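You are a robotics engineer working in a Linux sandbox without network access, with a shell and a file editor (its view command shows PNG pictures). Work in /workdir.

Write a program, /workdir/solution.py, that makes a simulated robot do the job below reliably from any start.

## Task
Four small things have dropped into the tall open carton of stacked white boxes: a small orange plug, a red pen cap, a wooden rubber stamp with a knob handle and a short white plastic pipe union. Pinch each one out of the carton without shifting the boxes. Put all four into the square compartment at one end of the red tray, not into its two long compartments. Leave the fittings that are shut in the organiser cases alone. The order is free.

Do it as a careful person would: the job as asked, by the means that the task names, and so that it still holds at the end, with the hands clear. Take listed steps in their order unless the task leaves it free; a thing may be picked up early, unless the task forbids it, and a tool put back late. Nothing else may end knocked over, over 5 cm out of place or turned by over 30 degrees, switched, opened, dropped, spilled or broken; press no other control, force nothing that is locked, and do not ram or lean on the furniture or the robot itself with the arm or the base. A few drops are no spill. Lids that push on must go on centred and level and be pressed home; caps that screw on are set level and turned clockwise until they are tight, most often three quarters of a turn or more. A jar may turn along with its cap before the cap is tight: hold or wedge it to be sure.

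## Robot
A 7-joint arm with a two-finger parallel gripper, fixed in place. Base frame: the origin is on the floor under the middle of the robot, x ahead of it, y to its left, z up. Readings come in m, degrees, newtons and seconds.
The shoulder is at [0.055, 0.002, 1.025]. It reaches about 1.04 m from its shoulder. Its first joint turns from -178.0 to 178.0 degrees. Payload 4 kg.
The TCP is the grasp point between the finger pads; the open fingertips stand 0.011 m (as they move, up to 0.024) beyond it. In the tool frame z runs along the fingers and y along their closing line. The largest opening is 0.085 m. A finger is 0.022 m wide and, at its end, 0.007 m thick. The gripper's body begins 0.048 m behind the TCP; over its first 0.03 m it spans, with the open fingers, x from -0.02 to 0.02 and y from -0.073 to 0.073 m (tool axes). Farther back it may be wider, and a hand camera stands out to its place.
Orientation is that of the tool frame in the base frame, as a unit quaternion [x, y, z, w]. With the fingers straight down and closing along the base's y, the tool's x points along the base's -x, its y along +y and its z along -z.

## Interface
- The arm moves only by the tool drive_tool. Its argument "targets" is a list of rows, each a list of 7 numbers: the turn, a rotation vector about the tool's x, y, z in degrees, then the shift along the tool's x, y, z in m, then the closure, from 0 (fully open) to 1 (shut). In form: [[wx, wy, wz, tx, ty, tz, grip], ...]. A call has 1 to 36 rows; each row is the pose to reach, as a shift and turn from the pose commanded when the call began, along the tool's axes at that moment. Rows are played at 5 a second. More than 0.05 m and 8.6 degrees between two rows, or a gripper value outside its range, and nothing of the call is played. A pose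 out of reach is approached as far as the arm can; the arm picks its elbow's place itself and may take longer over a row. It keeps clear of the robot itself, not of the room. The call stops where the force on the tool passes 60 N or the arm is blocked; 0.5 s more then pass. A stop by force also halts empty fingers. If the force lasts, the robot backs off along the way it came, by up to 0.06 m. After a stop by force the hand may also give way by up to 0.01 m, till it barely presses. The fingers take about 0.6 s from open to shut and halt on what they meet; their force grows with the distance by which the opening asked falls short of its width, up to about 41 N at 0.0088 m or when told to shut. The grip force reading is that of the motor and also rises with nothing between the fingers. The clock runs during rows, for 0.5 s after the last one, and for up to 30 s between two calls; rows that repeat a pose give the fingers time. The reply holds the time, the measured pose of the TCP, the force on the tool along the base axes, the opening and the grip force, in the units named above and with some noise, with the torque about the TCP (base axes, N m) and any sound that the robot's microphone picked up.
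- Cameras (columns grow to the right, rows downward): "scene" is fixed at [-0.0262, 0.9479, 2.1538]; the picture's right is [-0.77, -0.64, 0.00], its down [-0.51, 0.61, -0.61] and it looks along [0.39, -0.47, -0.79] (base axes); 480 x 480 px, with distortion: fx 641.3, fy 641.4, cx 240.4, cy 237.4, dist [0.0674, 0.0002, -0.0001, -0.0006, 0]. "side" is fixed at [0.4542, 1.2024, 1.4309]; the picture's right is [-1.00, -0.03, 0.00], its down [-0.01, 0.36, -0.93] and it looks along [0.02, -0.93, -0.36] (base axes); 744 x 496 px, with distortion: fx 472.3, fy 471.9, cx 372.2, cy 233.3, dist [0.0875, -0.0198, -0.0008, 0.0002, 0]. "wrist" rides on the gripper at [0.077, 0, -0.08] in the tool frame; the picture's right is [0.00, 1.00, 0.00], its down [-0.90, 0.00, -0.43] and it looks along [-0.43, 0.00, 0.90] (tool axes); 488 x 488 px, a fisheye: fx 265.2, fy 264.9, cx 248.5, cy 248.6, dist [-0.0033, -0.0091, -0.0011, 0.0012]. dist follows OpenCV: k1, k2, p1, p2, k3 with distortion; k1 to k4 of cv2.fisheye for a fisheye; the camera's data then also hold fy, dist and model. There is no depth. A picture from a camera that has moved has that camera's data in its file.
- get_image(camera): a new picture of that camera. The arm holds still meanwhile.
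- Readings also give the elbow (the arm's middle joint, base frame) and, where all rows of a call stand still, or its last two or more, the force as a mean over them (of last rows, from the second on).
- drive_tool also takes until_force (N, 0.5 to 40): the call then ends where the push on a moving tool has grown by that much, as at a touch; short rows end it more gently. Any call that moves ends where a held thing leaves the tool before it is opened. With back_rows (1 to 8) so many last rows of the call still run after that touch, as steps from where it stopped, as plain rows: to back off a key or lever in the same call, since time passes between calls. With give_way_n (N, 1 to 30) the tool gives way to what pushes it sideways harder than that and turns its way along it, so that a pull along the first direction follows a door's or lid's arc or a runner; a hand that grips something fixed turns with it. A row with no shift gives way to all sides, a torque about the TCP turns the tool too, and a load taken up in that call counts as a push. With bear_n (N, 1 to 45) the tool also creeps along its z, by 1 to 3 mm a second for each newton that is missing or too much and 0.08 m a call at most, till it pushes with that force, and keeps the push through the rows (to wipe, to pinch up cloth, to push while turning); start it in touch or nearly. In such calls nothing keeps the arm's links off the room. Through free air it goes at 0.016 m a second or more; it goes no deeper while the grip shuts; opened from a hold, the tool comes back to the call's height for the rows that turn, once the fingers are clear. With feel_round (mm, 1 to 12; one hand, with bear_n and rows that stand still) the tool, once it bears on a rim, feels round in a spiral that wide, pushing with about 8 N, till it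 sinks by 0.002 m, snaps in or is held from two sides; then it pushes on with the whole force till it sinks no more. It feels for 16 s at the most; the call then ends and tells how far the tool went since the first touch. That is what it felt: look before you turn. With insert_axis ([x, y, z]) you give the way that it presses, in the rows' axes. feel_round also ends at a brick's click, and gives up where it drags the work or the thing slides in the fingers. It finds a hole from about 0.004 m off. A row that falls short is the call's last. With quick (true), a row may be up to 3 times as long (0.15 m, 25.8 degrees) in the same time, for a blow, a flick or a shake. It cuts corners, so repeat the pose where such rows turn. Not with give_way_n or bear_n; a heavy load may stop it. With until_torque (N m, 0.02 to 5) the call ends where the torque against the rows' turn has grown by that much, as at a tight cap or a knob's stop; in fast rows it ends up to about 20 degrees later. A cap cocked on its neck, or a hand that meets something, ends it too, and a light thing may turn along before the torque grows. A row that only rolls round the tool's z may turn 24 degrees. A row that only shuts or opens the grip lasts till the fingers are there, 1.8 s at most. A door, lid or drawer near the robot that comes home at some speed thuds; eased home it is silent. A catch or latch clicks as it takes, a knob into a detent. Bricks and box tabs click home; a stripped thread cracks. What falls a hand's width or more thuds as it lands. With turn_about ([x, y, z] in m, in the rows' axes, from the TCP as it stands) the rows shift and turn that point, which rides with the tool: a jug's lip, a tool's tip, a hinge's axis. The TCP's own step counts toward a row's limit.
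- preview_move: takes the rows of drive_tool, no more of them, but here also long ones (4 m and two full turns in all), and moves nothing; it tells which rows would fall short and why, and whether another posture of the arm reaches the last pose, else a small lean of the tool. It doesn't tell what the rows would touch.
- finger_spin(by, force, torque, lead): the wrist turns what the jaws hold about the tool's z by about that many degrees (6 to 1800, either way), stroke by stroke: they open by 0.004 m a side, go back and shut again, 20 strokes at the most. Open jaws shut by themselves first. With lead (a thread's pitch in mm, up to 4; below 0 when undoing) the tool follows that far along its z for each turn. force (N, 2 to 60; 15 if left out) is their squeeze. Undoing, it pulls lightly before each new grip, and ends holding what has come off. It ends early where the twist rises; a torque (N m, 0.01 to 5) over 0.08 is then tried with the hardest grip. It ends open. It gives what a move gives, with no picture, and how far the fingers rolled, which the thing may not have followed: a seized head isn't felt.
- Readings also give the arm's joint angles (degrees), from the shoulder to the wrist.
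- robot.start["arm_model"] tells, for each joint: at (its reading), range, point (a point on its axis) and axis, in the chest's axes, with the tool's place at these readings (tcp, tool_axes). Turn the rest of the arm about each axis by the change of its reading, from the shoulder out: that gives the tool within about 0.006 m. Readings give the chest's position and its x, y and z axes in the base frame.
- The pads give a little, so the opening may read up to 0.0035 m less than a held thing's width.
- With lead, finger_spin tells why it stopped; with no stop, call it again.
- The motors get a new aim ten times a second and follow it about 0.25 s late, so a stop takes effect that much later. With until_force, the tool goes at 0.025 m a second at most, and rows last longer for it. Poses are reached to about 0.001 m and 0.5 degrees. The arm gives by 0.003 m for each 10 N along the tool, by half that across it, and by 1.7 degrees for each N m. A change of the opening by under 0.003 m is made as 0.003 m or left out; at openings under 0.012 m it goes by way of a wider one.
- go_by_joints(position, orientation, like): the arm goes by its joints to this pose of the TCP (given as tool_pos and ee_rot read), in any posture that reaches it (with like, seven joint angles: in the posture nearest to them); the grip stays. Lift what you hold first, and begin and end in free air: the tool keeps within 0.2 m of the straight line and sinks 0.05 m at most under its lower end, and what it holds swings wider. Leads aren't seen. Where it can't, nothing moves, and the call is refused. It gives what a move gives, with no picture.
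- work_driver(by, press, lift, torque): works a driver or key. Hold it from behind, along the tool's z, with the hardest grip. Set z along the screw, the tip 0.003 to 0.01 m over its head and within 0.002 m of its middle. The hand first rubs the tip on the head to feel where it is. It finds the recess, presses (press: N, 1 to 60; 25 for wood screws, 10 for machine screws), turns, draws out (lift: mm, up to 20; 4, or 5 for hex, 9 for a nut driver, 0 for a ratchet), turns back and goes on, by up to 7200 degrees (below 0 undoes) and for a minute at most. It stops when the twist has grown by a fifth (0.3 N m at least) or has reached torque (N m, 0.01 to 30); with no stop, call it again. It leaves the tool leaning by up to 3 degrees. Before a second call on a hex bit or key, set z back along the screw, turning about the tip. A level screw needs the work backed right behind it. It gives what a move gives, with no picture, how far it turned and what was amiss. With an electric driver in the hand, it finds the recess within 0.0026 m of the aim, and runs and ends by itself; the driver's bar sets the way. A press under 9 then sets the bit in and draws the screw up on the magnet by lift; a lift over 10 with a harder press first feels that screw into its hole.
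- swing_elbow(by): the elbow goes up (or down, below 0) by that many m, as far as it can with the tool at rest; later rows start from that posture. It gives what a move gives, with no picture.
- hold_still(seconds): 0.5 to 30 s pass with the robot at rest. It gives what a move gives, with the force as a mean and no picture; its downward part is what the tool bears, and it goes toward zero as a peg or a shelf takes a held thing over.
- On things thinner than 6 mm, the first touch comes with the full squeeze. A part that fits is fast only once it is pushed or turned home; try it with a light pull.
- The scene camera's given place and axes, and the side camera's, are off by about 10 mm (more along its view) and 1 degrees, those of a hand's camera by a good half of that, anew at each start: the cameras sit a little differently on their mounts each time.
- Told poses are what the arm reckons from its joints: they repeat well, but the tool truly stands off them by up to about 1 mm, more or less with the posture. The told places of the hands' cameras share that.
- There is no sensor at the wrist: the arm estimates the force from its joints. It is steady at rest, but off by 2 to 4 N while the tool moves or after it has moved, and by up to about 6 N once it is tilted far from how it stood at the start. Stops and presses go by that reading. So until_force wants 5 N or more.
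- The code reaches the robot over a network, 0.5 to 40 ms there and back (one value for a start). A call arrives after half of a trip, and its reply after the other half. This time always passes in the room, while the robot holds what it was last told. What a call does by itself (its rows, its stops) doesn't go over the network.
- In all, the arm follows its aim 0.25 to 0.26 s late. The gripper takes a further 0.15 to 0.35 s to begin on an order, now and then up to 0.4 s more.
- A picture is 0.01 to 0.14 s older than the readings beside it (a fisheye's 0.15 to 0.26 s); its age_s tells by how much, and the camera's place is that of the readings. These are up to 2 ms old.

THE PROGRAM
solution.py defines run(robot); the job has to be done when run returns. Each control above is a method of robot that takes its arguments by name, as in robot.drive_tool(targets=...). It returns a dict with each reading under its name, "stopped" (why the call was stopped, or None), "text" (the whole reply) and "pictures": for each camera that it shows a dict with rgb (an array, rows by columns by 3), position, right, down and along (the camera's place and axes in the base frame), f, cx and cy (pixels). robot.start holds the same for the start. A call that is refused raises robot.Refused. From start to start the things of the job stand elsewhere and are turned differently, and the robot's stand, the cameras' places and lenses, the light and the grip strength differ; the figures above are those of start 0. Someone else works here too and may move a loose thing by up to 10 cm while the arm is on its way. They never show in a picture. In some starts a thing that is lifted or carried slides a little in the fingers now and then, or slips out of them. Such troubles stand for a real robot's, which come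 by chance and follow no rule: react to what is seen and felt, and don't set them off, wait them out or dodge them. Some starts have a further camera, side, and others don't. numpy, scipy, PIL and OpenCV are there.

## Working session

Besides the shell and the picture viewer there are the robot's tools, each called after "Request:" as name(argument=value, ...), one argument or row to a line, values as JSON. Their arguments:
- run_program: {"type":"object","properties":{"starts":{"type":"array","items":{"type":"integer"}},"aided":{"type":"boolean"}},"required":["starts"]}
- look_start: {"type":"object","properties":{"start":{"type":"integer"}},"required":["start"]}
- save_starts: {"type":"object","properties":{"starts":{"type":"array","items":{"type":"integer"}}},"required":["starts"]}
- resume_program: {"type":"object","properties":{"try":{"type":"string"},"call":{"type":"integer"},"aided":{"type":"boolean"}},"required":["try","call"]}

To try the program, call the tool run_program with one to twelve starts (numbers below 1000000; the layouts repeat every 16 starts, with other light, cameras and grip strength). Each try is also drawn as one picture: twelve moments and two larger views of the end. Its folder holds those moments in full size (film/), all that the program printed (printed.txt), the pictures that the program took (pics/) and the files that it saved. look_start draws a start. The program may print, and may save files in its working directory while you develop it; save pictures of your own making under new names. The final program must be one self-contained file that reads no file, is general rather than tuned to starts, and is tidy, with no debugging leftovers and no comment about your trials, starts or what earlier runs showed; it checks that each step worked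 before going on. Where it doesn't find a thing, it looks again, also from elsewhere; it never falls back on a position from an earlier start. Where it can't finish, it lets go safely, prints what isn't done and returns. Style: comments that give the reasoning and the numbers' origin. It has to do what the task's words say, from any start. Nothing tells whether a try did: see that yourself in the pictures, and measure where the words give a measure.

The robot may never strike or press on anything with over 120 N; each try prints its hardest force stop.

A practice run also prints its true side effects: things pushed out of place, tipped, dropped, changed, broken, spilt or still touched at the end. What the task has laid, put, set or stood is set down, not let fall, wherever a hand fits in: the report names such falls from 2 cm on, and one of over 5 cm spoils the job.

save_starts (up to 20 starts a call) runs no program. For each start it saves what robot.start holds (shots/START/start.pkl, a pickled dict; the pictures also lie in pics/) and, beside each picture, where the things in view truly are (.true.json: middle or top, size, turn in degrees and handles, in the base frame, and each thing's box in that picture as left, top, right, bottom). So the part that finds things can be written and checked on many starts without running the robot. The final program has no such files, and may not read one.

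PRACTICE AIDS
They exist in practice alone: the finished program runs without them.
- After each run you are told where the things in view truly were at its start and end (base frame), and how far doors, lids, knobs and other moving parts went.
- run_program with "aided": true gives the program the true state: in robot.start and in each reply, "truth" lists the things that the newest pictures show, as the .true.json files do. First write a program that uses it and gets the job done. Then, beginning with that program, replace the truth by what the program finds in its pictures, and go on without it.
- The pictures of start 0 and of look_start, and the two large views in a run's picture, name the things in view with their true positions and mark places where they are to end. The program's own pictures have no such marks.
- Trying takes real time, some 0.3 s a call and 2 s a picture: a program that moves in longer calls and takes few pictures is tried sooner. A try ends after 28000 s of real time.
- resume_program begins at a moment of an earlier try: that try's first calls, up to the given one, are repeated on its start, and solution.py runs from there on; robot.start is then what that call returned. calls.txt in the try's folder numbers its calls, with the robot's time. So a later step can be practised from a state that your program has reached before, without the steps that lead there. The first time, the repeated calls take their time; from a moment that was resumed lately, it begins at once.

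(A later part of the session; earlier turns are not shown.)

View /workdir/dev/w.png

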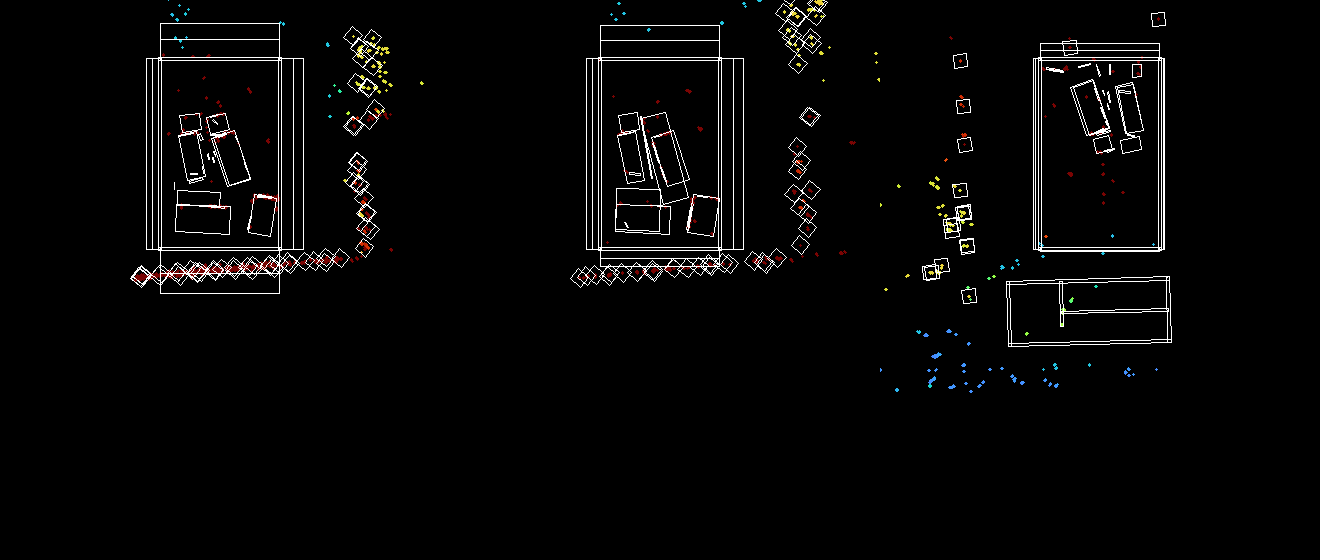

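```bash
cd /workdir; wc -l src/*.py; cat src/1_base.py src/2_arm.py
```

```text
   181 src/1_base.py
   216 src/2_arm.py
   193 src/3_world.py
   442 src/4_plan.py
   304 src/5_see.py
   331 src/6_find.py
   442 src/7_job.py
  2109 total
"""Pinch four small things out of the tall carton and set them down in the tray's square compartment.

The hand's camera surveys the bench and is calibrated from that survey. Models of the carton, its boxes, the tray
and the four things are fitted to the pictures. Each grasp, path and set-down is then chosen by the room it leaves
between a model of the hand and those models, and is checked by a new picture or by the fingers' readings.

Lengths are in m and angles in radians. The sizes of the things, the tray and the carton are those that calibrated
pictures of them give; where anything stands is always found anew.
"""
import itertools
from contextlib import suppress
from dataclasses import dataclass, replace
from functools import cached_property, lru_cache

import cv2
import numpy as np
from scipy import fft, ndimage
from scipy.optimize import least_squares
from scipy.sparse import coo_matrix
from scipy.sparse.csgraph import connected_components
from scipy.spatial import ConvexHull, cKDTree
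from scipy.spatial.transform import Rotation

UP = np.array([0.0, 0.0, 1.0])
DEG = np.pi / 180


class Trouble(Exception):
    """A step didn't work; the caller looks again and tries anew, or gives up."""


class NoWay(Trouble):
    """The arm can't get to a pose."""


# ---------------------------------------------------------------------------------------------------- geometry

def unit(v):
    return v / (np.linalg.norm(v, axis=-1, keepdims=True) + 1e-12)


def turn(rotvec):
    rotvec = np.array(rotvec, float)
    return Rotation.from_rotvec(rotvec.reshape(-1, 3)).as_matrix().reshape(rotvec.shape[:-1] + (3, 3))


def yawed(angle):
    return turn(np.multiply.outer(angle, UP))


def bearing(angle):
    return np.stack([np.cos(angle), np.sin(angle)], -1)


def wrap(angle):
    return (angle + np.pi) % (2 * np.pi) - np.pi


def grid(*axes):
    return np.stack(np.meshgrid(*axes, indexing="ij"), -1).reshape(-1, len(axes))


@dataclass(frozen=True, eq=False)
class Frame:
    """A place p and axes R (columns), or a whole array of them."""
    p: np.ndarray
    R: np.ndarray

    def __matmul__(self, inner):
        return Frame(self.p + np.einsum("...ij,...j->...i", self.R, inner.p), self.R @ inner.R)

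    def __getitem__(self, index):
        return Frame(self.p[index], self.R[index])

    def __len__(self):
        return len(self.p)

    @property
    def inverse(self):
        back = np.swapaxes(self.R, -1, -2)
        return Frame(-np.einsum("...ij,...j->...i", back, self.p), back)

    def out(self, points):
        """Own coordinates (n, 3) to outer ones (..., n, 3)."""
        return np.asarray(points) @ np.swapaxes(self.R, -1, -2) + self.p[..., None, :]

    def into(self, points):
        return (np.asarray(points) - self.p) @ self.R


def stacked(frames):
    """One flat array of frames from single frames or arrays of them."""
    return Frame(np.vstack([f.p.reshape(-1, 3) for f in frames]), np.vstack([f.R.reshape(-1, 3, 3) for f in frames]))


def level_frame(p, yaw=0.0):
    return Frame(np.array(p, float), yawed(yaw))


def heading_of(frame):
    return np.arctan2(frame.R[1, 0], frame.R[0, 0])


def box_points(low, high, step):
    points = grid(*[np.linspace(a, b, max(2, round((b - a) / step) + 1)) for a, b in zip(low, high)])
    return points[(np.isclose(points, low) | np.isclose(points, high)).any(1)]


def tube_points(radius, z0, z1, step):
    angle, z = grid(np.linspace(0, 2 * np.pi, int(2 * np.pi * radius / step) + 1, endpoint=False),
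                    np.linspace(z0, z1, int(abs(z1 - z0) / step) + 2)).T
    return np.c_[radius * np.cos(angle), radius * np.sin(angle), z]


@dataclass(frozen=True, eq=False)
class Solid:
    """A box, or a cylinder along its z, by its middle and half sizes."""
    frame: Frame
    half: np.ndarray
    round: bool = False

    def distance(self, points):
        q = np.abs((points - self.frame.p.astype(points.dtype)) @ self.frame.R.astype(points.dtype))
        hx, hy, hz = self.half.astype(points.dtype)
        if self.round:
            gaps = [np.hypot(q[..., 0], q[..., 1]) - hx, q[..., 2] - hz]
        else:
            gaps = [q[..., 0] - hx, q[..., 1] - hy, q[..., 2] - hz]
        return np.sqrt(sum(np.maximum(g, 0) ** 2 for g in gaps)) + np.minimum(np.maximum.reduce(gaps), 0)

    def hides(self, eye, points):
        """Whether the solid lies between an eye and each point."""
        origin, ray = self.frame.into(eye), (points - eye) @ self.frame.R + 1e-12
        ends = (np.array([-self.half, self.half])[:, None] - origin) / ray
        enter, leave = ends.min(0).max(1), ends.max(0).min(1)
        if self.round:
            square = (ray[:, :2] ** 2).sum(1)
            nearest = -(ray[:, :2] @ origin[:2]) / square
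            chord = np.sqrt(np.maximum(nearest ** 2 - (origin[:2] @ origin[:2] - self.half[0] ** 2) / square, 0))
            enter, leave = np.maximum(enter, nearest - chord), np.minimum(leave, nearest + chord)
        return np.maximum(enter, 0) < np.minimum(leave, 1)

    def shrunk(self, by):
        return replace(self, half=np.maximum(self.half - by, 1e-4))

    def within(self, outer):
        return replace(self, frame=outer @ self.frame)


def block(low, high, round=False):
    low, high = np.array(low, float), np.array(high, float)
    return Solid(level_frame((low + high) / 2), (high - low) / 2, round)


def distance_to(solids, points, far):
    """Distance of each point (..., 3) to the nearest solid; nothing beyond far matters."""
    flat = points.reshape(-1, 3).astype(np.float32)
    nearest = np.full(len(flat), far, np.float32)
    x, y, z = flat.T.copy()
    for solid in solids:
        extent = np.abs(solid.frame.R) @ solid.half + far
        low, high = solid.frame.p - extent, solid.frame.p + extent
        near = np.flatnonzero((z < high[2]) & (x > low[0]) & (x < high[0]) & (y > low[1]) & (y < high[1]))
        if len(near):
            nearest[near] = np.minimum(nearest[near], solid.distance(flat[near]))
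    return nearest.reshape(points.shape[:-1])


def hidden(solids, eye, points):
    result = np.zeros(len(points), bool)
    for solid in solids:
        result |= solid.hides(eye, points)
    return result


def clearance(solids, frames, points, far):
    """Least distance to the solids of a body (its surface points) in each of the frames."""
    batch = max(1, 200000 // len(points))
    return np.concatenate([distance_to(solids, frames[i:i + batch].out(points), far).min(-1)
                           for i in range(0, len(frames), batch)] or [np.zeros(0)])


# ----------------------------------------------------------------------------------------------- hand and arm

# The gripper has the linkage of a Robotiq 2F-85. Its sizes are from the robot's description and that maker's drawing,
# those of the parts behind it from pictures of the hand.
FULL_OPENING = 0.085
CAMERA_ON_TOOL = np.array([0.077, 0.0, -0.08])


def finger_knee(opening):
    """(y, z) of the joint that carries a finger. It rides on a 57.5 mm link, so the tips advance as they shut."""
    out = 0.037 - (FULL_OPENING - opening) / 2
    return np.array([0.0132 + out, -0.0775 + np.sqrt(0.0575 ** 2 - out ** 2)])


def tip_depth(opening):
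    """How far the fingertips stand beyond the TCP: 11 mm open, 24 mm shut."""
    return finger_knee(opening)[1] + 0.0445


def hand_parts(opening):
    """Surface points of the fingers' and the palm's convex parts, closer together than a finger is thick."""
    hinge, motor, knee = np.array([0.0132, -0.0775]), np.array([0.0306, -0.0835]), finger_knee(opening)
    swing = np.arctan2(0.037, 0.044) - np.arctan2(*(knee - hinge))
    crank = motor + 0.0317 * bearing(swing - 0.119)
    heel, tip, face = knee + [0.018, -0.0065], tip_depth(opening), opening / 2
    finger = [box_points([-0.011, face, tip - 0.0375], [0.011, face + 0.0075, tip], 0.0055),
              box_points([-0.0075, face + 0.013, tip - 0.0375], [0.0075, face + 0.0135, tip - 0.005], 0.0065)]
    for a, b, half_width in ((hinge, knee, 0.0195), (knee, heel, 0.0135), (heel, crank, 0.0135), (crank, motor, 0.01)):
        along = unit(b - a)
        link = box_points([-half_width, -0.006, -0.004], [half_width, 0.006, np.linalg.norm(b - a) + 0.004], 0.0085)
        finger.append(np.c_[link[:, 0], a + link[:, 1:2] * [along[1], -along[0]] + link[:, 2:] * along])
    palm = box_points([-0.03, -0.02, -0.075], [0.03, 0.02, -0.064], 0.01)
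    return finger + [part * [1, -1, 1] for part in finger] + [palm]


@lru_cache(maxsize=None)
def hand_points(opening):
    """Surface points of the whole hand and wrist in the tool frame."""
    return np.vstack(hand_parts(opening) + [
        box_points([-0.032, -0.0425, -0.1], [0.032, 0.0425, -0.075], 0.014),    # housing
        box_points([-0.059, -0.018, -0.116], [-0.035, 0.018, -0.076], 0.008),   # black box opposite the camera
        box_points([0.064, -0.015, -0.11], [0.099, 0.015, -0.077], 0.011),      # camera
        box_points([0.04, -0.047, -0.17], [0.076, 0.047, -0.142], 0.015),       # white module behind it
        tube_points(0.038, -0.1, -0.142, 0.014), tube_points(0.047, -0.142, -0.35, 0.02)])


def swung(lean):
    """The least turn that takes the fingers from straight down to a lean (a level vector, as long as the angle)."""
    return turn(np.stack([lean[..., 1], -lean[..., 0], np.zeros(lean.shape[:-1])], -1))


def hand_axes(lean, twist):
    """Tool axes for a lean; twist is the bearing of the camera's side of the hand."""
    return swung(np.asarray(lean, float)) @ yawed(twist) @ np.diag([1.0, -1.0, -1.0])


class Arm:
    """Moves the robot and knows what it can reach."""

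    def __init__(self, robot):
        self.robot, self.state, self.closure = robot, robot.start, 0.0
        self.model, self.first_tool = robot.start["arm_model"], self.tool
        self.joints = joints = np.array(self.model["point"]) + robot.start["chest position"]
        self.shoulder = np.array([*joints[0, :2], joints[1, 2]])
        self.upper_arm, self.forearm, self.wrist_to_tcp = np.linalg.norm(
            [joints[3] - joints[1], joints[5] - joints[3], self.tool.p - joints[5]], axis=1)

    @property
    def tool(self):
        return Frame(np.array(self.state["tool_pos"], float), Rotation.from_quat(self.state["ee_rot"]).as_matrix())

    @property
    def opening(self):
        return self.state["gripper_width"]

    @property
    def halt(self):
        """What stopped the last move, if anything did."""
        return self.state.get("stopped") or ""

    def azimuth(self, p):
        return np.arctan2(p[..., 1] - self.shoulder[1], p[..., 0] - self.shoulder[0])

    def polar(self, azimuth, radius, z, lean, twist=0.0):
        """A tool pose on a bearing from the shoulder, leaning outward with the camera on top, and clear of the mast."""
        tool = Frame(np.array([*(self.shoulder[:2] + radius * bearing(azimuth)), z]),
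                     hand_axes(lean * bearing(azimuth), azimuth + twist))
        return replace(tool, p=tool.p + [max(0, 0.02 - self.off_mast(self.posture(tool)[2])), 0, 0])

    def off_mast(self, wrist):
        """The head on the robot's mast hangs over its left shoulder; a raised wrist has to stay 0.1 m ahead of that."""
        x, y, z = np.moveaxis(wrist - self.shoulder, -1, 0)
        return np.maximum.reduce([x - 0.1, -y, y - 0.35, 0.45 - z])

    def posture(self, tools):
        """Joint angles, elbow and wrist for these tool poses with the elbow straight up."""
        wrist = tools.p - self.wrist_to_tcp * tools.R[..., 2]
        line, azimuth = wrist - self.shoulder, self.azimuth(wrist)
        a, b, c = self.upper_arm, self.forearm, np.linalg.norm(line, axis=-1)
        rise = np.arcsin(line[..., 2] / c) + np.arccos(np.clip((a * a + c * c - b * b) / (2 * a * c), -1, 1))
        bend = np.arccos(np.clip((c * c - a * a - b * b) / (2 * a * b), -1, 1))
        elbow = self.shoulder + a * np.concatenate(
            [np.cos(rise)[..., None] * bearing(azimuth), np.sin(rise)[..., None]], -1)
        fore, fingers = unit(wrist - elbow), tools.R[..., 2]
        elbow_axis, wrist_axis = yawed(azimuth)[..., 1], unit(np.cross(fore, fingers))

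        def about(axis, first, second):
            return np.arctan2((np.cross(first, second) * axis).sum(-1), (first * second).sum(-1))

        angles = [azimuth, np.pi / 2 - rise, 0 * rise, bend, -about(fore, elbow_axis, wrist_axis),
                  about(wrist_axis, fore, fingers), -about(fingers, wrist_axis, -tools.R[..., 1])]
        return np.stack(angles, -1), elbow, wrist

    def reaches(self, tools, spare=0.0):
        """True where every joint keeps well off its stops, and the elbow and wrist off their stretched postures."""
        angles, _, wrist = self.posture(tools)
        bend, roll, pitch, twist = np.moveaxis(angles[..., 3:] / DEG, -1, 0)
        return ((bend > 16 + spare) & (bend < 138 - spare) & (np.abs(roll) < 100) & (pitch > 14)
                & (pitch < 112 - spare) & (np.abs(twist) < 150 - spare) & (self.off_mast(wrist) > 0))

    def lean_and_twist(self, tool):
        """The inverse of hand_axes, with the twist counted so that going there doesn't wind up the last joint."""
        fingers, azimuth = tool.R[:, 2], self.azimuth(tool.p)
        lean = np.arccos(np.clip(-fingers[2], -1, 1)) * unit(fingers[:2])
        side = swung(lean).T @ tool.R[:, 0]
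        return lean, azimuth + wrap(np.arctan2(side[1], side[0]) - azimuth)

    def leaned(self, p, lean, twist):
        """Tool poses at points (n, 3), each leaning outward by as little more as the arm needs; and which work."""
        more = np.arange(0, 50, 0.5)[:, None] * DEG * bearing(self.azimuth(p))[:, None]
        axes = hand_axes(np.reshape(lean, (-1, 1, 2)) + more, np.reshape(twist, (-1, 1)))
        good = self.reaches(Frame(p[:, None], axes))
        return Frame(p, axes[np.arange(len(p)), good.argmax(1)]), good.any(1)

    def within_reach(self, p, lean, twist):
        tools, good = self.leaned(p, lean, twist)
        return tools if good.all() else None

    def follow(self, tools, settle=3, **guard):
        """Play tool poses as rows; False if the arm is stopped or falls short.

        Three repeats let it come to rest before a picture, which is 0.25 s old.
        """
        order = list(range(len(tools))) + [len(tools) - 1] * settle
        for first in range(0, len(order), 36):
            poses = tools[order[first:first + 36]]
            rows = self.tool.inverse @ poses
            turns = Rotation.from_matrix(rows.R).as_rotvec(degrees=True)
            self.state = self.robot.drive_tool(
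                targets=np.c_[turns, rows.p, np.full(len(rows), self.closure)].tolist(), **guard)
            if not self.is_at(poses[-1]):
                return False
        return True

    def is_at(self, goal):
        """Poses are reached to 1 mm and 0.5 degrees, and a touch adds up to 3 mm."""
        miss = self.tool.inverse @ goal
        return not self.halt and np.linalg.norm(miss.p) < 0.004 and Rotation.from_matrix(miss.R).magnitude() < 2.5 * DEG

    def travel(self, poses, **how):
        """Follow closely spaced poses, leaving out as many as rows of 30 mm and 7.5 degrees allow."""
        kept, last = [], self.tool
        for index in range(len(poses) - 1):
            step = last.inverse @ poses[index + 1]
            if np.linalg.norm(step.p) > 0.03 or Rotation.from_matrix(step.R).magnitude() > 7.5 * DEG:
                kept.append(index)
                last = poses[index]
        return self.follow(poses[kept + [len(poses) - 1]], **how)

    def glide(self, goal, step=0.03, **how):
        """Go straight to a pose, by step and at most 6 degrees a row."""
        now = self.tool
        change = Rotation.from_matrix(now.R.T @ goal.R).as_rotvec()
        rows = int(max(np.linalg.norm(goal.p - now.p) / step, np.linalg.norm(change) / (6 * DEG))) + 1
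        share = np.arange(1, rows + 1)[:, None] / rows
        return self.follow(Frame(now.p + share * (goal.p - now.p), now.R @ turn(share * change)), **how)

    def set_fingers(self, opening):
        """Five still rows cover the gripper's delay (0.75 s at worst) and its travel."""
        self.closure = float(np.clip(1 - opening / FULL_OPENING, 0, 1))
        self.state = self.robot.drive_tool(targets=[[0, 0, 0, 0, 0, 0, self.closure]] * 5)

    def rest(self, seconds):
        self.state = self.robot.hold_still(seconds=seconds)

    def way_by_joints(self, goal):
        """The tool's poses if all joints turn evenly till it is at a goal with the elbow up."""
        angles = np.linspace(self.state["joint angles"], self.posture(goal)[0] / DEG, 24) - self.model["at"]
        moved = level_frame([0, 0, 0])
        for angle, point, axis in zip(angles.T * DEG, self.joints, self.model["axis"]):
            axes = turn(np.outer(angle, axis))
            moved = moved @ Frame(point - axes @ point, axes)
        return moved @ self.first_tool

    def go_by_joints(self, goal):
        """Go to a pose in free air and come to rest there with the elbow up."""
        self.state = self.robot.go_by_joints(
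            position=goal.p.tolist(), orientation=Rotation.from_matrix(goal.R).as_quat().tolist(),
            like=(self.posture(goal)[0] / DEG).tolist())
        if not self.is_at(goal):
            return False
        self.rest(0.5)
        return True

    def may_drift(self, goal):
        """Rows let the first joint run off toward its stop when the upper arm stands near upright, or has begun to."""
        now, then = self.posture(stacked([self.tool, goal]))[0] / DEG
        return min(now[1], then[1]) < 12 or abs(self.state["joint angles"][0] - now[0]) > 45

    def raise_elbow(self):
        """The elbow drifts sideways as the arm works, but reach and clearance are reckoned with it up."""
        sag = self.posture(self.tool)[1][2] - self.state["elbow"][2]
        if sag > 0.012:
            self.state = self.robot.swing_elbow(by=float(sag))
```

```bash
cd /workdir; cat src/3_world.py src/4_plan.py
```

```text
# ------------------------------------------------------------------------------------------------- the things

@dataclass(frozen=True)
class Hold:
    """A way to take a thing between the pads."""
    z: float                # of the middle of the pinch, in the thing's frame
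    width: float
    cost: float = 0.0       # of a hold that is less sure
    along: int = None       # the thing's axis along which the pads shut, or None for any line across its z
    x: float = 0.0


@dataclass(frozen=True, eq=False)
class Kind:
    """A thing turned about its z, with its foot at z = 0."""
    name: str
    profile: tuple          # (radius, z) from the foot up
    bore: float             # radius of the hole in its top, or 0
    base: tuple             # half length, half width and height of a block under it, or ()
    slack: float            # by how much the pads may turn it; the longer it is, the more room that takes
    holds: tuple

    @property
    def height(self):
        return self.profile[-1][1]

    def middle(self, frame):
        return frame.p + frame.R[:, 2] * self.height / 2

    def shift(self, first, second):
        """How far its ends, or a corner of its base, lie apart in two frames. A half turn changes nothing."""
        ends = np.array([[0, 0, 0], [0, 0, self.height], self.base or (0, 0, 0)])
        same = [ends, ends * [-1, -1, 1]] + [[0, 0, self.height] - ends] * (self is UNION)
        return min(np.linalg.norm(first.out(ends) - second.out(other), axis=1).max() for other in same)

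    @cached_property
    def solids(self):
        parts = [block([-max(r0, r1)] * 2 + [z0], [max(r0, r1)] * 2 + [z1], round=True)
                 for (r0, z0), (r1, z1) in zip(self.profile, self.profile[1:]) if z1 > z0]
        if self.base:
            parts.append(block([-self.base[0], -self.base[1], 0], self.base))
        return parts

    @cached_property
    def points(self):
        radii, heights = np.array(self.profile).T
        levels = [(np.interp(z, heights, radii), z) for z in np.arange(heights[0] + 0.004, heights[-1], 0.008)]
        foot = [(r, heights[0]) for r in np.arange(0.002, radii[0] - 0.003, 0.007)]
        parts = [tube_points(r, z, z, 0.006)[::2] for r, z in foot + levels + list(self.profile)]
        if self.base:
            parts.append(box_points([-self.base[0], -self.base[1], 0], self.base, 0.0075))
        return np.vstack(parts)

    @cached_property
    def rests(self):
        """The frames in which it can rest with its middle over the origin of a level floor, upright first."""
        def on_its_side(low_radius, roll):
            # It rolls on its widest part near the foot and on the part near the top that touches next.
            z0 = self.base[2] if self.base else max(z for r, z in self.profile if r == low_radius)
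            dip = min(np.arctan2(low_radius - r, z - z0) for r, z in self.profile if z > z0)
            lies_flat = z0 > self.height / 2
            return turn([0, np.pi / 2 + (0 if lies_flat else dip), 0]) @ yawed(roll)

        if self.base:
            axes = [np.eye(3), on_its_side(self.base[1], np.pi / 2), on_its_side(self.base[0], 0)]
        else:
            axes = [np.eye(3), on_its_side(max(r for r, z in self.profile), 0)]
            if self.profile[0][0] != self.profile[-1][0]:
                axes.append(turn([0, np.pi, 0]))
        return [Frame(np.array([*(-R[:2, 2] * self.height / 2), -(self.points @ R[2]).min()]), R) for R in axes]


def resting(kind, frame):
    """The nearest frame in which a thing that is let go lies flat, on the floor that it touches now."""
    ups = [rest.R[2] * [sx, sy, 1] for rest in kind.rests for sx, sy in ((1, 1), (-1, -1))]
    if not kind.base:
        ups = [np.append(np.hypot(*up[:2]) * unit(frame.R[2, :2]), up[2]) for up in ups]
    axes = Rotation.align_vectors([UP], [frame.R @ max(ups, key=lambda up: up @ frame.R[2])])[0].as_matrix() @ frame.R
    low = frame.out(kind.points)[:, 2].min() - (kind.points @ axes[2]).min()
    return Frame(np.append((kind.middle(frame) - axes[:, 2] * kind.height / 2)[:2], low), axes)


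# The first hold of each is the one for a thing that stands free; the others serve when it lies or is hemmed in.
PLUG = Kind("orange plug", ((0.0155, 0), (0.0155, 0.002), (0.0114, 0.002), (0.0106, 0.02)), 0.0086, (), 46 * DEG,
            (Hold(0.0165, 0.023), Hold(0.002, 0.031, 0.3), Hold(0.01, 0.02, 0.1, along=2)))
CAP = Kind("red pen cap", ((0.0086, 0), (0.0086, 0.0395), (0.0068, 0.042)), 0, (), 46 * DEG,
           (Hold(0.032, 0.018), Hold(0.021, 0.018, 0.1), Hold(0.01, 0.018, 0.2), Hold(0.021, 0.042, 0.5, along=2)))
STAMP = Kind("rubber stamp", ((0.008, 0.0205), (0.008, 0.046), (0.014, 0.0585), (0.014, 0.069), (0.0115, 0.074),
                              (0.0062, 0.078)), 0, (0.0305, 0.0145, 0.0205), 25 * DEG,
             (Hold(0.064, 0.028), Hold(0.01, 0.061, 0.3, along=0), Hold(0.039, 0.078, 0.5, along=2),
              *[Hold(0.01, 0.029, 0.3, along=1, x=x) for x in (-0.02, 0.02)],
              *[Hold(0.01, 0.0205, 0.5, along=2, x=x) for x in (-0.028, 0.028)]))
UNION = Kind("pipe union", ((0.0191, 0), (0.0191, 0.0295), (0.0222, 0.0295), (0.0222, 0.0505), (0.0191, 0.0505),
                            (0.0191, 0.08)), 0.0143, (), 25 * DEG,
             (*[Hold(0.04 + side * z, 0.038, cost) for side in (1, -1) for z, cost in ((0.029, 0), (0.036, 0.35))],
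              Hold(0.04, 0.0444, 0.2), Hold(0.04, 0.08, 0.5, along=2)))
# Low things go first: for them the hand must dip deepest into the compartment, so it has to be emptiest.
KINDS = (PLUG, CAP, STAMP, UNION)

# The tray's frame lies in the middle of its rim, with x toward the square compartment.
TRAY_HALF = (0.1815, 0.0705)
TRAY_HEIGHT, TRAY_FLOOR, DIVIDER_TOP, DIVIDER_X, DIVIDER_END = 0.0875, -0.0835, -0.0165, 0.062, 0.03
SQUARE_LOW, SQUARE_HIGH = np.array([0.066, -0.066]), np.array([0.177, 0.066])

# The carton's frame lies in the middle of its rim, with y along it. Its flaps hang down outside.
CARTON_HALF, CARTON_HEIGHT, FLAP_LENGTH = (0.136, 0.216), 0.308, 0.145


def walls(half, depth, thickness):
    """The four walls under a rectangular rim."""
    (x, y), t = half, thickness / 2
    return ([block([s * x - t, -y - t, -depth], [s * x + t, y + t, 0]) for s in (-1, 1)]
            + [block([-x - t, s * y - t, -depth], [x + t, s * y + t, 0]) for s in (-1, 1)])


TRAY_WALLS = walls(TRAY_HALF, TRAY_HEIGHT, 0.008) + [
    block([DIVIDER_X - 0.003, -TRAY_HALF[1], TRAY_FLOOR], [DIVIDER_X + 0.003, DIVIDER_END + 0.002, DIVIDER_TOP]),
    block([-TRAY_HALF[0], -0.003, TRAY_FLOOR], [DIVIDER_X, 0.003, DIVIDER_TOP])]


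def flap_hinge(side):
    """Frame on the middle of one of the carton's four sides: x points out, y along the hinge. Also half its length."""
    axes = yawed(side * np.pi / 2)
    return Frame(axes[:, 0] * CARTON_HALF[side % 2], axes), CARTON_HALF[1 - side % 2]


def flap(side, angle):
    """A flap that stands off the wall by angle, filled in down to the wall so that no finger goes behind it."""
    hinge, half = flap_hinge(side)
    return [block([-0.004, -half, -FLAP_LENGTH], [0.005, half, 0]).within(hinge @ Frame(np.zeros(3), turn([0, -a, 0])))
            for a in (angle, angle / 2)]


class World:
    """What is known of the bench."""

    def __init__(self):
        self.tray = None        # Frame
        self.carton = None      # Frame
        self.flaps = []         # angle of each flap off its wall
        self.fill = None        # height of the packed boxes' top layer in the carton
        self.boxes = []         # Solids: the boxes stacked on that layer
        self.clutter = []       # Solids: whatever else stands on and behind the bench
        self.things = {}        # Kind: Frame

    @property
    def bench(self):
        return self.tray.p[2] - TRAY_HEIGHT

    @property
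    def square(self):
        """The middle of the square compartment, half way down."""
        return self.tray.out([[*(SQUARE_LOW + SQUARE_HIGH) / 2, TRAY_FLOOR / 2]])[0]

    def floors(self):
        """The level surfaces on which things stand."""
        x, y = CARTON_HALF
        return [block([-2, -2, 0], [2, 2, self.bench]),
                block([-x, -y, -CARTON_HEIGHT], [x, y, self.fill - self.carton.p[2]]).within(self.carton),
                block([-TRAY_HALF[0], -TRAY_HALF[1], -TRAY_HEIGHT], [*TRAY_HALF, TRAY_FLOOR]).within(self.tray)]

    def fixtures(self):
        carton = walls(CARTON_HALF, CARTON_HEIGHT, 0.008) + [s for i, a in enumerate(self.flaps) for s in flap(i, a)]
        return ([s.within(self.carton) for s in carton] + [s.within(self.tray) for s in TRAY_WALLS]
                + self.boxes + self.clutter)

    def thing_solids(self, but=None):
        return [solid.within(frame) for kind, frame in self.things.items() if kind is not but for solid in kind.solids]

    def obstacles(self, but=None):
        """Everything that stands up from the floors, save one thing."""
        return self.fixtures() + self.thing_solids(but)

    def spots(self, middle, reach):
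        """Points 4 mm apart on the open parts of the floors and the boxes' tops, within reach of a middle."""
        places = grid(*[np.arange(-reach, reach, 0.004)] * 2)
        places = middle[:2] + places[np.linalg.norm(places, axis=1) < reach]
        spots = []
        for floor in self.floors() + self.boxes:
            points = np.c_[places, np.full(len(places), floor.frame.p[2] + floor.half[2])]
            spots.append(points[floor.distance(points) < 1e-4])
        spots = np.vstack(spots)
        return spots[distance_to(self.floors() + self.fixtures(), spots + 0.008 * UP, 0.01) > 0.004]

    def in_square(self, kind):
        """Whether a thing lies down in the square compartment; 4 mm allow for the error of the fits."""
        if kind not in self.things:
            return False
        points = self.tray.into(self.things[kind].out(kind.points))
        return bool((points[:, :2] > SQUARE_LOW - 0.004).all() and (points[:, :2] < SQUARE_HIGH + 0.006).all()
                    and points[:, 2].min() < TRAY_FLOOR + 0.04)


# --------------------------------------------------------------------------------------------------- planning

ENOUGH = 0.009          # clearance beyond this gains nothing: pose and model errors add up to some 3 mm
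FLOOR_GAP = 0.0025      # of the fingertips over a floor
GRIP_DEPTH = 0.011      # by which a held spot should lie inside the fingertips: half a pad's width
PLAYS = (0.016, 0.01)   # by which the fingers open wider than a thing: less fits tighter spots, but needs a better aim
RELEASE_PLAY = 0.009    # by which they open to let it go
OVER_FLOOR = (0, 0.024, 0.04)   # the floor; just over the plug and the stamp's base; the most that may be left to fall
FAIR = -4               # the merit of a grasp and a set-down that each leave some 3 mm


@dataclass(frozen=True, eq=False)
class Load:
    """A thing in the fingers."""
    kind: Kind
    held: Frame             # its frame in the tool's
    width: float
    up: np.ndarray          # what was up where it rested, in its own axes

    @property
    def release(self):
        return min(round(self.width + RELEASE_PLAY, 3), FULL_OPENING)

    @property
    def likeness(self):
        """Loads that agree in this allow the same set-downs."""
        axis = self.held.R[:, 0 if self.kind.base else 2]
        return self.width, *np.round(np.r_[self.held.R @ self.up * (20 if self.up[2] > 0.9 else 6), np.abs(axis) * 3,
                                           np.abs(self.kind.middle(self.held)) * 60])

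    @cached_property
    def body(self):
        return self.held.out(self.kind.points)

    @cached_property
    def fingers(self):
        """The part of the hand that can get below the tray's rim."""
        hand = hand_points(self.release)
        return hand[hand[:, 2] > -0.118]

    @cached_property
    def rests(self):
        """The frames in which it may be let go over the origin of a floor, with the fingers above that floor."""
        kind, up, askew = self.kind, self.up, np.tan(15 * DEG)
        ups = [UP, -UP] if kind in (PLUG, UNION) else [UP]
        if up[2] < 0.9:
            # What doesn't stand may land 15 degrees askew and settle, which gives the hand more ways in.
            ups += [up + askew * side * self.held.R[axis] for axis, side in ((0, 0), (0, 1), (0, -1), (1, 1), (1, -1))]
        elif kind is PLUG:
            # So may the plug, which tips over only at 60 degrees.
            ups.append(UP - askew * np.append(unit(self.held.R[2, :2]), 0))
        axes = [Rotation.align_vectors([UP], [u])[0].as_matrix() for u in ups if (self.held.R @ unit(u))[2] < -0.55]
        frames = [Frame(np.array([*(-R[:2, 2] * kind.height / 2), -(kind.points @ R[2]).min()]), R) for R in axes]
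        return [frame for frame in frames if (frame @ self.held.inverse).out(self.fingers)[:, 2].min() > 0.001]


@dataclass(frozen=True, eq=False)
class Move:
    """A tool pose at a thing, with its clearance and its merit."""
    tool: Frame
    room: float
    merit: float


@dataclass(frozen=True, eq=False)
class Grasp(Move):
    load: Load
    aim: np.ndarray
    span: float             # of the thing between the pads, before they turn it into line
    opening: float
    away: np.ndarray = None     # the step from here to where the hand is clear of the thing and what is round it


def tightness(room):
    """The cost of a clearance: 1 at 4 mm, and e times as much for each 3 mm less."""
    return np.exp((0.004 - room) / 0.003)


def best_first(bounds, exact, most):
    """Yield (index, value) by falling exact(index), which is worked out only where its bound asks for it."""
    known = {}
    for index in np.argsort(-bounds)[:most]:
        while known and max(known.values()) >= bounds[index]:
            top = max(known, key=known.get)
            yield top, known.pop(top)
        value = exact(index)
        if value > -np.inf:
            known[index] = value
    yield from sorted(known.items(), key=lambda item: -item[1])


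class Planner:
    def __init__(self, arm, world):
        self.arm, self.world = arm, world
        self.searches = 0       # so that a search that is made again tries other aims

    def leg(self, start, goal, step=0.012):
        """Poses along a straight line, leaning outward where the reach asks for it; None if that doesn't do."""
        (lean0, twist0), (lean1, twist1) = self.arm.lean_and_twist(start), self.arm.lean_and_twist(goal)
        swing = np.linalg.norm(lean1 - lean0) + abs(twist1 - twist0)
        share = np.linspace(0, 1, int(max(np.linalg.norm(goal.p - start.p) / step, swing / (3 * DEG))) + 2)[1:, None]
        poses = self.arm.within_reach(start.p + share * (goal.p - start.p), lean0 + share * (lean1 - lean0),
                                      twist0 + share[:, 0] * (twist1 - twist0))
        if poses is None:
            return None
        axes = np.concatenate([start.R[None], poses.R])
        jumps = Rotation.from_matrix(np.swapaxes(axes[:-1], 1, 2) @ axes[1:]).magnitude()
< truncated lines 302-405 >
...ng, twist, aside, inside) = self.world.things[kind], aims.T
        axis, spot = thing.R[:, 2], thing.out([[hold.x, 0, hold.z]])[0]
        fingers = swung(lean[:, None] * bearing(heading)) @ -UP
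        line = np.cross(fingers, UP if abs(axis[2]) > 0.98 else axis) if hold.along is None else thing.R[:, hold.along]
        across = unit(np.cross(line, fingers))
        axes = np.stack([across, np.cross(fingers, across), fingers], -1) @ yawed(twist)
        closing = axes[..., 1]
        if hold.along is None:
            square = unit(closing - np.outer(closing @ axis, axis))
        else:
            square = unit(np.outer(closing @ line, line))
        skew = np.arccos(np.clip((closing * square).sum(1), -1, 1))
        offset = aside[:, None] * axes[..., 0] - (tip_depth(hold.width) - inside)[:, None] * fingers
        # To spare the floor (or the plug's flange) the hand is raised, as long as 3 mm of the pads still hold.
        floor = thing.out(kind.points)[:, 2].min() + (0.0025 if kind is PLUG and axis[2] > 0.9 else 0)
        tips = grid([-0.011, 0.011], np.array([-1, 1]) * (hold.width / 2 + 0.014), [tip_depth(hold.width - 0.003)])
        raised = np.maximum(floor + FLOOR_GAP - Frame(spot + offset, axes).out(tips)[..., 2].min(1), 0)
        offset += raised[:, None] * UP
        tools, off_middle = Frame(spot + offset, axes), np.abs((offset * axes[..., 0]).sum(1))
        usable = (self.arm.reaches(tools, spare=3) & (skew < slack) & (np.abs(closing[:, 2]) < 0.6)
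                  & (inside + raised * fingers[:, 2] > 0.003) & (off_middle < 0.0085))
        behind = hand_points(FULL_OPENING)[hand_points(FULL_OPENING)[:, 2] < -0.06]
        usable[usable] = tools[usable].out(behind[::3])[..., 2].min(1) > floor + 0.01
        # A pinch that is askew turns the thing into line. No wider part of the thing may come between the pads.
        squared = Frame(spot, turn(unit(np.cross(closing, square)) * skew[:, None])) @ Frame(offset, axes)
        pad = box_points([-0.011, hold.width / 2 + 0.001, -0.015], [0.011, hold.width / 2 + 0.002, tips[0, 2]], 0.0025)
        pads = np.vstack([pad, pad * [1, -1, 1]])
        usable[usable] = clearance(kind.solids, thing.inverse @ squared[usable], pads, 0.002) > 0
        # Better a hand that stands straight, with its last joint near the middle and its camera on the upper side.
        costs = (hold.cost + 0.3 * lean + 0.05 * np.abs(self.arm.posture(tools)[0][:, 6]) + 2 * skew
                 + 0.5 * np.maximum(-axes[:, 2, 0], 0) + 50 * (raised + off_middle + np.abs(inside - GRIP_DEPTH)))
        return tools[usable], squared[usable].inverse @ thing, costs[usable], aims[usable]

    def choices(self, kind, hold, aims, slack, sieves):
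        """Grasps for the aims and each play of the fingers, best first, with a rough clearance that may be below 0.

        Each sieve tries every so-manyth of the hand's points, and passes on the best so many poses.
        """
        thing, solids, found = self.world.things[kind], self.world.obstacles(but=kind), []
        tools, held, costs, aims = self.pinches(kind, hold, aims, slack)
        x, y, z = np.moveaxis((tools.inverse @ thing).out(kind.points), -1, 0)
        between = (np.abs(x) < 0.012) & (z < tip_depth(hold.width))
        spans = np.maximum(np.ceil((np.abs(y) * between).max(1, initial=0) * 1000 - 0.5) / 500, hold.width)
        for span, play in itertools.product(np.unique(spans[spans < FULL_OPENING - 0.004]), PLAYS):
            opening, picks = min(span + play, FULL_OPENING), np.flatnonzero(spans == span)
            for every, most in sieves:
                gaps = distance_to(solids, tools[picks].out(hand_points(opening)[::every]), ENOUGH)
                # Among poses that collide, those are better that do so at fewer points.
                totals = costs[picks] + tightness(np.maximum(gaps.min(1), 0)) + (gaps < 0.001).sum(1) * every / 5
                best = np.argsort(totals)[:most]
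                picks, totals, rooms = picks[best], totals[best], gaps.min(1)[best]
            found += [Grasp(tools[i], room, -total - tightness((opening - span) / 2),
                            Load(kind, held[i], hold.width, thing.R[2]), aims[i], span, opening)
                      for i, room, total in zip(picks, rooms, totals)]
        return sorted(found, key=lambda grasp: -grasp.merit)

    def loose_choices(self, kind, hold):
        """For a thing that is hemmed in: aims at random, and then ever closer round the best of them."""
        low, high = np.array([[0, -np.pi, -np.pi, -0.008, 0.005], [62 * DEG, np.pi, np.pi, 0.008, 0.014]])
        random, sieves = np.random.default_rng(self.searches), ((41, 300), (5, 40), (1, 40))
        found = self.choices(kind, hold, random.uniform(low, high, (20000, 5)), kind.slack, sieves)
        for spread in (1, 0.7, 0.5, 0.3) if found else ():
            aims = np.repeat([grasp.aim for grasp in found[:20]], 40, 0)
            aims += random.normal(0, spread, aims.shape) * [5 * DEG, 12 * DEG, 10 * DEG, 0.003, 0.002]
            aims[:, [0, 3, 4]] = np.clip(aims, low, high)[:, [0, 3, 4]]
            found = sorted(found + self.choices(kind, hold, aims, kind.slack, sieves), key=lambda grasp: -grasp.merit)
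        return found

    def grasps(self, kind, loose=False):
        """The clear grasps of a thing, best first. As a rule they are square and in the middle of the pads."""
        thing, solids, choices = self.world.things[kind], self.world.obstacles(but=kind), []
        own = [solid.within(thing) for solid in kind.solids]
        aims = grid(np.r_[0.5, 7, 13:53:3] * DEG, self.arm.azimuth(thing.p) + np.arange(36) * 10 * DEG, [0, np.pi], [0],
                    [GRIP_DEPTH])
        for hold in kind.holds:
            found = (self.loose_choices(kind, hold) if loose
                     else self.choices(kind, hold, aims, 12 * DEG, ((41, 1000), (5, 1000))))
            choices += [grasp for grasp in found if grasp.room > 0.001]

        def merit(index):
            grasp = choices[index]
            away, room = self.way_in(grasp.tool, hand_points(grasp.opening), self.clear_height(kind), solids, own)
            choices[index] = replace(grasp, room=room, away=away,
                                     merit=grasp.merit + tightness(grasp.room) - tightness(room))
            return -np.inf if away is None else choices[index].merit

        return (choices[index] for index, _ in best_first(np.array([grasp.merit for grasp in choices]), merit, 600))

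    def way_in(self, tool, hand, height, solids, own):
        """The step back from a pose at a thing (own) up to a height, or None; and the room along it.

        The hand comes straight down if it can, or along its fingers, or else as slanted as it must, as under a flap.
        """
        def rooms(poses, points):
            return clearance(solids, poses, points, ENOUGH) * (clearance(own, poses, points, 0.002) > 0.0005)

        slants = [np.append(r * bearing(a), 1) for r, a in grid([0.3, 0.6, 1, 2], np.arange(12) * 30 * DEG)]
        steps = (height - tool.p[2]) * np.vstack([UP, tool.R[:, 2] / tool.R[2, 2], *slants])
        best, there = (None, 0.001), rooms(stacked([tool]), hand)[0]
        rough = np.full(len(steps), 0.6 * there)
        for tried in (slice(0, 1), slice(1, None)):
            for share in (0.1, 0.25, 0.5, 0.75, 1):
                left = np.arange(len(steps))[tried][rough[tried] > 0.001]
                poses = Frame(tool.p + share * steps[left], np.tile(tool.R, (len(left), 1, 1)))
                rough[left] = np.minimum(rough[left], rooms(poses, hand[::5]))
            for index in np.arange(len(steps))[tried][np.argsort(-rough[tried], kind="stable")[:4]]:
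                way = self.way_out(tool, steps[index]) if rough[index] > best[1] else None
                if way is not None and rooms(way, hand).min() > 0:
                    best = max(best, (steps[index], min(there, self.room_along(way, hand, solids, ENOUGH))), key=lambda item: item[1])
            if best[1] > 0.6 * there:
                break
        return best

    def clear_height(self, kind):
        """Where the TCP has the fingertips clear of a thing and of the rim round it."""
        thing = self.world.things[kind]
        top = thing.out(kind.points)[:, 2].max()
        for rim, half in ((self.world.carton, CARTON_HALF), (self.world.tray, TRAY_HALF)):
            if (np.abs(rim.into(thing.p)[:2]) < np.array(half) + 0.03).all() and thing.p[2] > rim.p[2] - 0.1:
                top = max(top, rim.p[2])
        return top + 0.045

    def places(self, load, spacing, over=0.0):
        """The tool poses that put a load on (or over) the square compartment's floor, and a rough clearance each."""
        tray, kind = self.world.tray, load.kind
        x, y, yaw = grid(*[np.arange(low + 0.012, high - 0.011, spacing) for low, high in zip(SQUARE_LOW, SQUARE_HIGH)],
                         np.arange(0, 2 * np.pi, spacing * 2000 * DEG)).T
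        on_floor, found = tray @ Frame(np.c_[x, y, np.full(len(x), TRAY_FLOOR + over)], yawed(yaw)), [self.arm.tool]
        for rest in load.rests:
            tools = on_floor @ rest @ load.held.inverse
            tools = tools[self.arm.reaches(tools, spare=3)]
            found.append(tools[clearance(self.tray_limits(kind), tools, load.body[::9], 0.002) > 0.001])
        tools = stacked(found)[1:]
        tools = tools[clearance(self.tray_solids(kind), tools, load.fingers[::23], 0.002) > 0.001]
        room = np.minimum(clearance(self.tray_limits(kind), tools, load.body[::3], ENOUGH),
                          clearance(self.tray_solids(kind), tools, load.fingers[::5], ENOUGH))
        return tools[room > 0.001], room[room > 0.001]

    def tray_solids(self, kind):
        return [solid for solid in self.world.obstacles(but=kind) if solid.distance(self.world.tray.p) < 0.45]

    def tray_limits(self, kind):
        """For a thing, the gap in the cross divider counts as a wall, so that none juts into a long compartment."""
        return self.tray_solids(kind) + [
            block([0, -TRAY_HALF[1], TRAY_FLOOR], [SQUARE_LOW[0], TRAY_HALF[1], DIVIDER_TOP]).within(self.world.tray)]

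    def reserve(self, loads):
        """Share out the compartment among loads that come in this order; returns the space that the later ones need.

        Each load in turn moves to its best place while the others stand, from a few different beginnings.
        """
        options = [self.places(load, 0.0075) for load in loads if len(loads) > 1]
        if not options or not all(len(tools) for tools, room in options):
            return np.zeros((0, 3))
        shapes = [np.vstack([load.body[::2], load.fingers[::3]]) for load in loads]

        @lru_cache(maxsize=None)
        def crowding(mover, other, pick):
            tools, fixed = options[mover][0], options[other][0][pick]
            first = loads[min(mover, other)]
            later = (fixed @ first.held).inverse @ tools if mover > other else (tools @ first.held).inverse @ fixed
            return tightness(clearance(first.kind.solids, later, shapes[max(mover, other)], 2 * ENOUGH))

        def cost(mover, picks, others):
            return tightness(options[mover][1]) + sum(crowding(mover, other, picks[other]) for other in others)

        random, everyone, results = np.random.default_rng(0), range(len(loads)), []
        for _ in range(3 * len(loads)):
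            picks = [random.integers(len(tools)) for tools, room in options]
            for mover in np.tile(random.permutation(len(loads)), 3):
                picks[mover] = cost(mover, picks, [i for i in everyone if i != mover]).argmin()
            results.append((sum(cost(i, picks, range(i))[picks[i]] for i in everyone), picks))
        picks = min(results)[1]
        return np.vstack([options[i][0][picks[i]].out(shapes[i]) for i in everyone[1:]])

    def set_down(self, load, reserved):
        """The best pose in which to let go of a load: on the floor if it can be, or else on top of what lies there."""
        for over in OVER_FLOOR:
            move = self.best_place(load, reserved, over)
            if move:
                return replace(move, merit=move.merit - 200 * over)
        raise Trouble(f"no room for the {load.kind.name}")

    def best_place(self, load, reserved, over):
        """The best of the places at one level, keeping clear of the reserved points as well; or None."""
        tools, rough = self.places(load, 0.005, over)
        solids, limits, hand = self.tray_solids(load.kind), self.tray_limits(load.kind), hand_points(load.release)
        # A lying thing may roll, so standing straight is preferred; so is a last joint near its middle.
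        things = tools @ load.held
        extra = 0.03 * np.abs(self.arm.posture(tools)[0][:, 6]) + 0.3 * (np.abs(things.R[:, 2, 2]) < 0.99)
        if len(reserved):
            extra += np.minimum(tightness(clearance(load.kind.solids, things.inverse, reserved, 2 * ENOUGH)), 4)
        rooms = {}

        def merit(index):
            rooms[index] = min(clearance(solids, tools[index:index + 1], hand, ENOUGH)[0],
                               clearance(limits, tools[index:index + 1], load.body, ENOUGH)[0])
            return -tightness(rooms[index]) - extra[index] if rooms[index] > 0 else -np.inf

        laden = np.vstack([hand, load.body])
        for index, value in itertools.islice(best_first(-tightness(rough) - extra, merit, 1000), 40):
            way = self.way_out(tools[index], (TRAY_HEIGHT + 0.02) * UP)
            if way is not None and self.room_along(way, laden, solids, ENOUGH) > rooms[index] - 0.0015:
                return Move(tools[index], rooms[index], value)
        return None

    def pick(self, kind, later):
        """The best grasp that also lets the hand into the compartment, and the space to keep for the later kinds."""
        coming = [grasp.load for other in later for grasp in itertools.islice(self.grasps(other), 1)]
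        best, total, reserved = None, -np.inf, None
        self.searches += 1
        for loose in (False, True):
            tried = set()
            for grasp in self.grasps(kind, loose):
                if len(tried) >= (10 if total > FAIR else 20) or total > grasp.merit - 0.6:
                    break
                if grasp.load.likeness in tried:
                    continue
                tried.add(grasp.load.likeness)
                reserved = self.reserve([grasp.load] + coming) if reserved is None else reserved
                try:
                    merit = grasp.merit + self.set_down(grasp.load, reserved).merit
                except Trouble:
                    continue
                if merit > total:
                    best, total = grasp, merit
            if total > FAIR:
                break
        if best is None:
            raise Trouble(f"no clear grasp for the {kind.name}" if reserved is None else f"no room for the {kind.name}")
        return best, reserved
```

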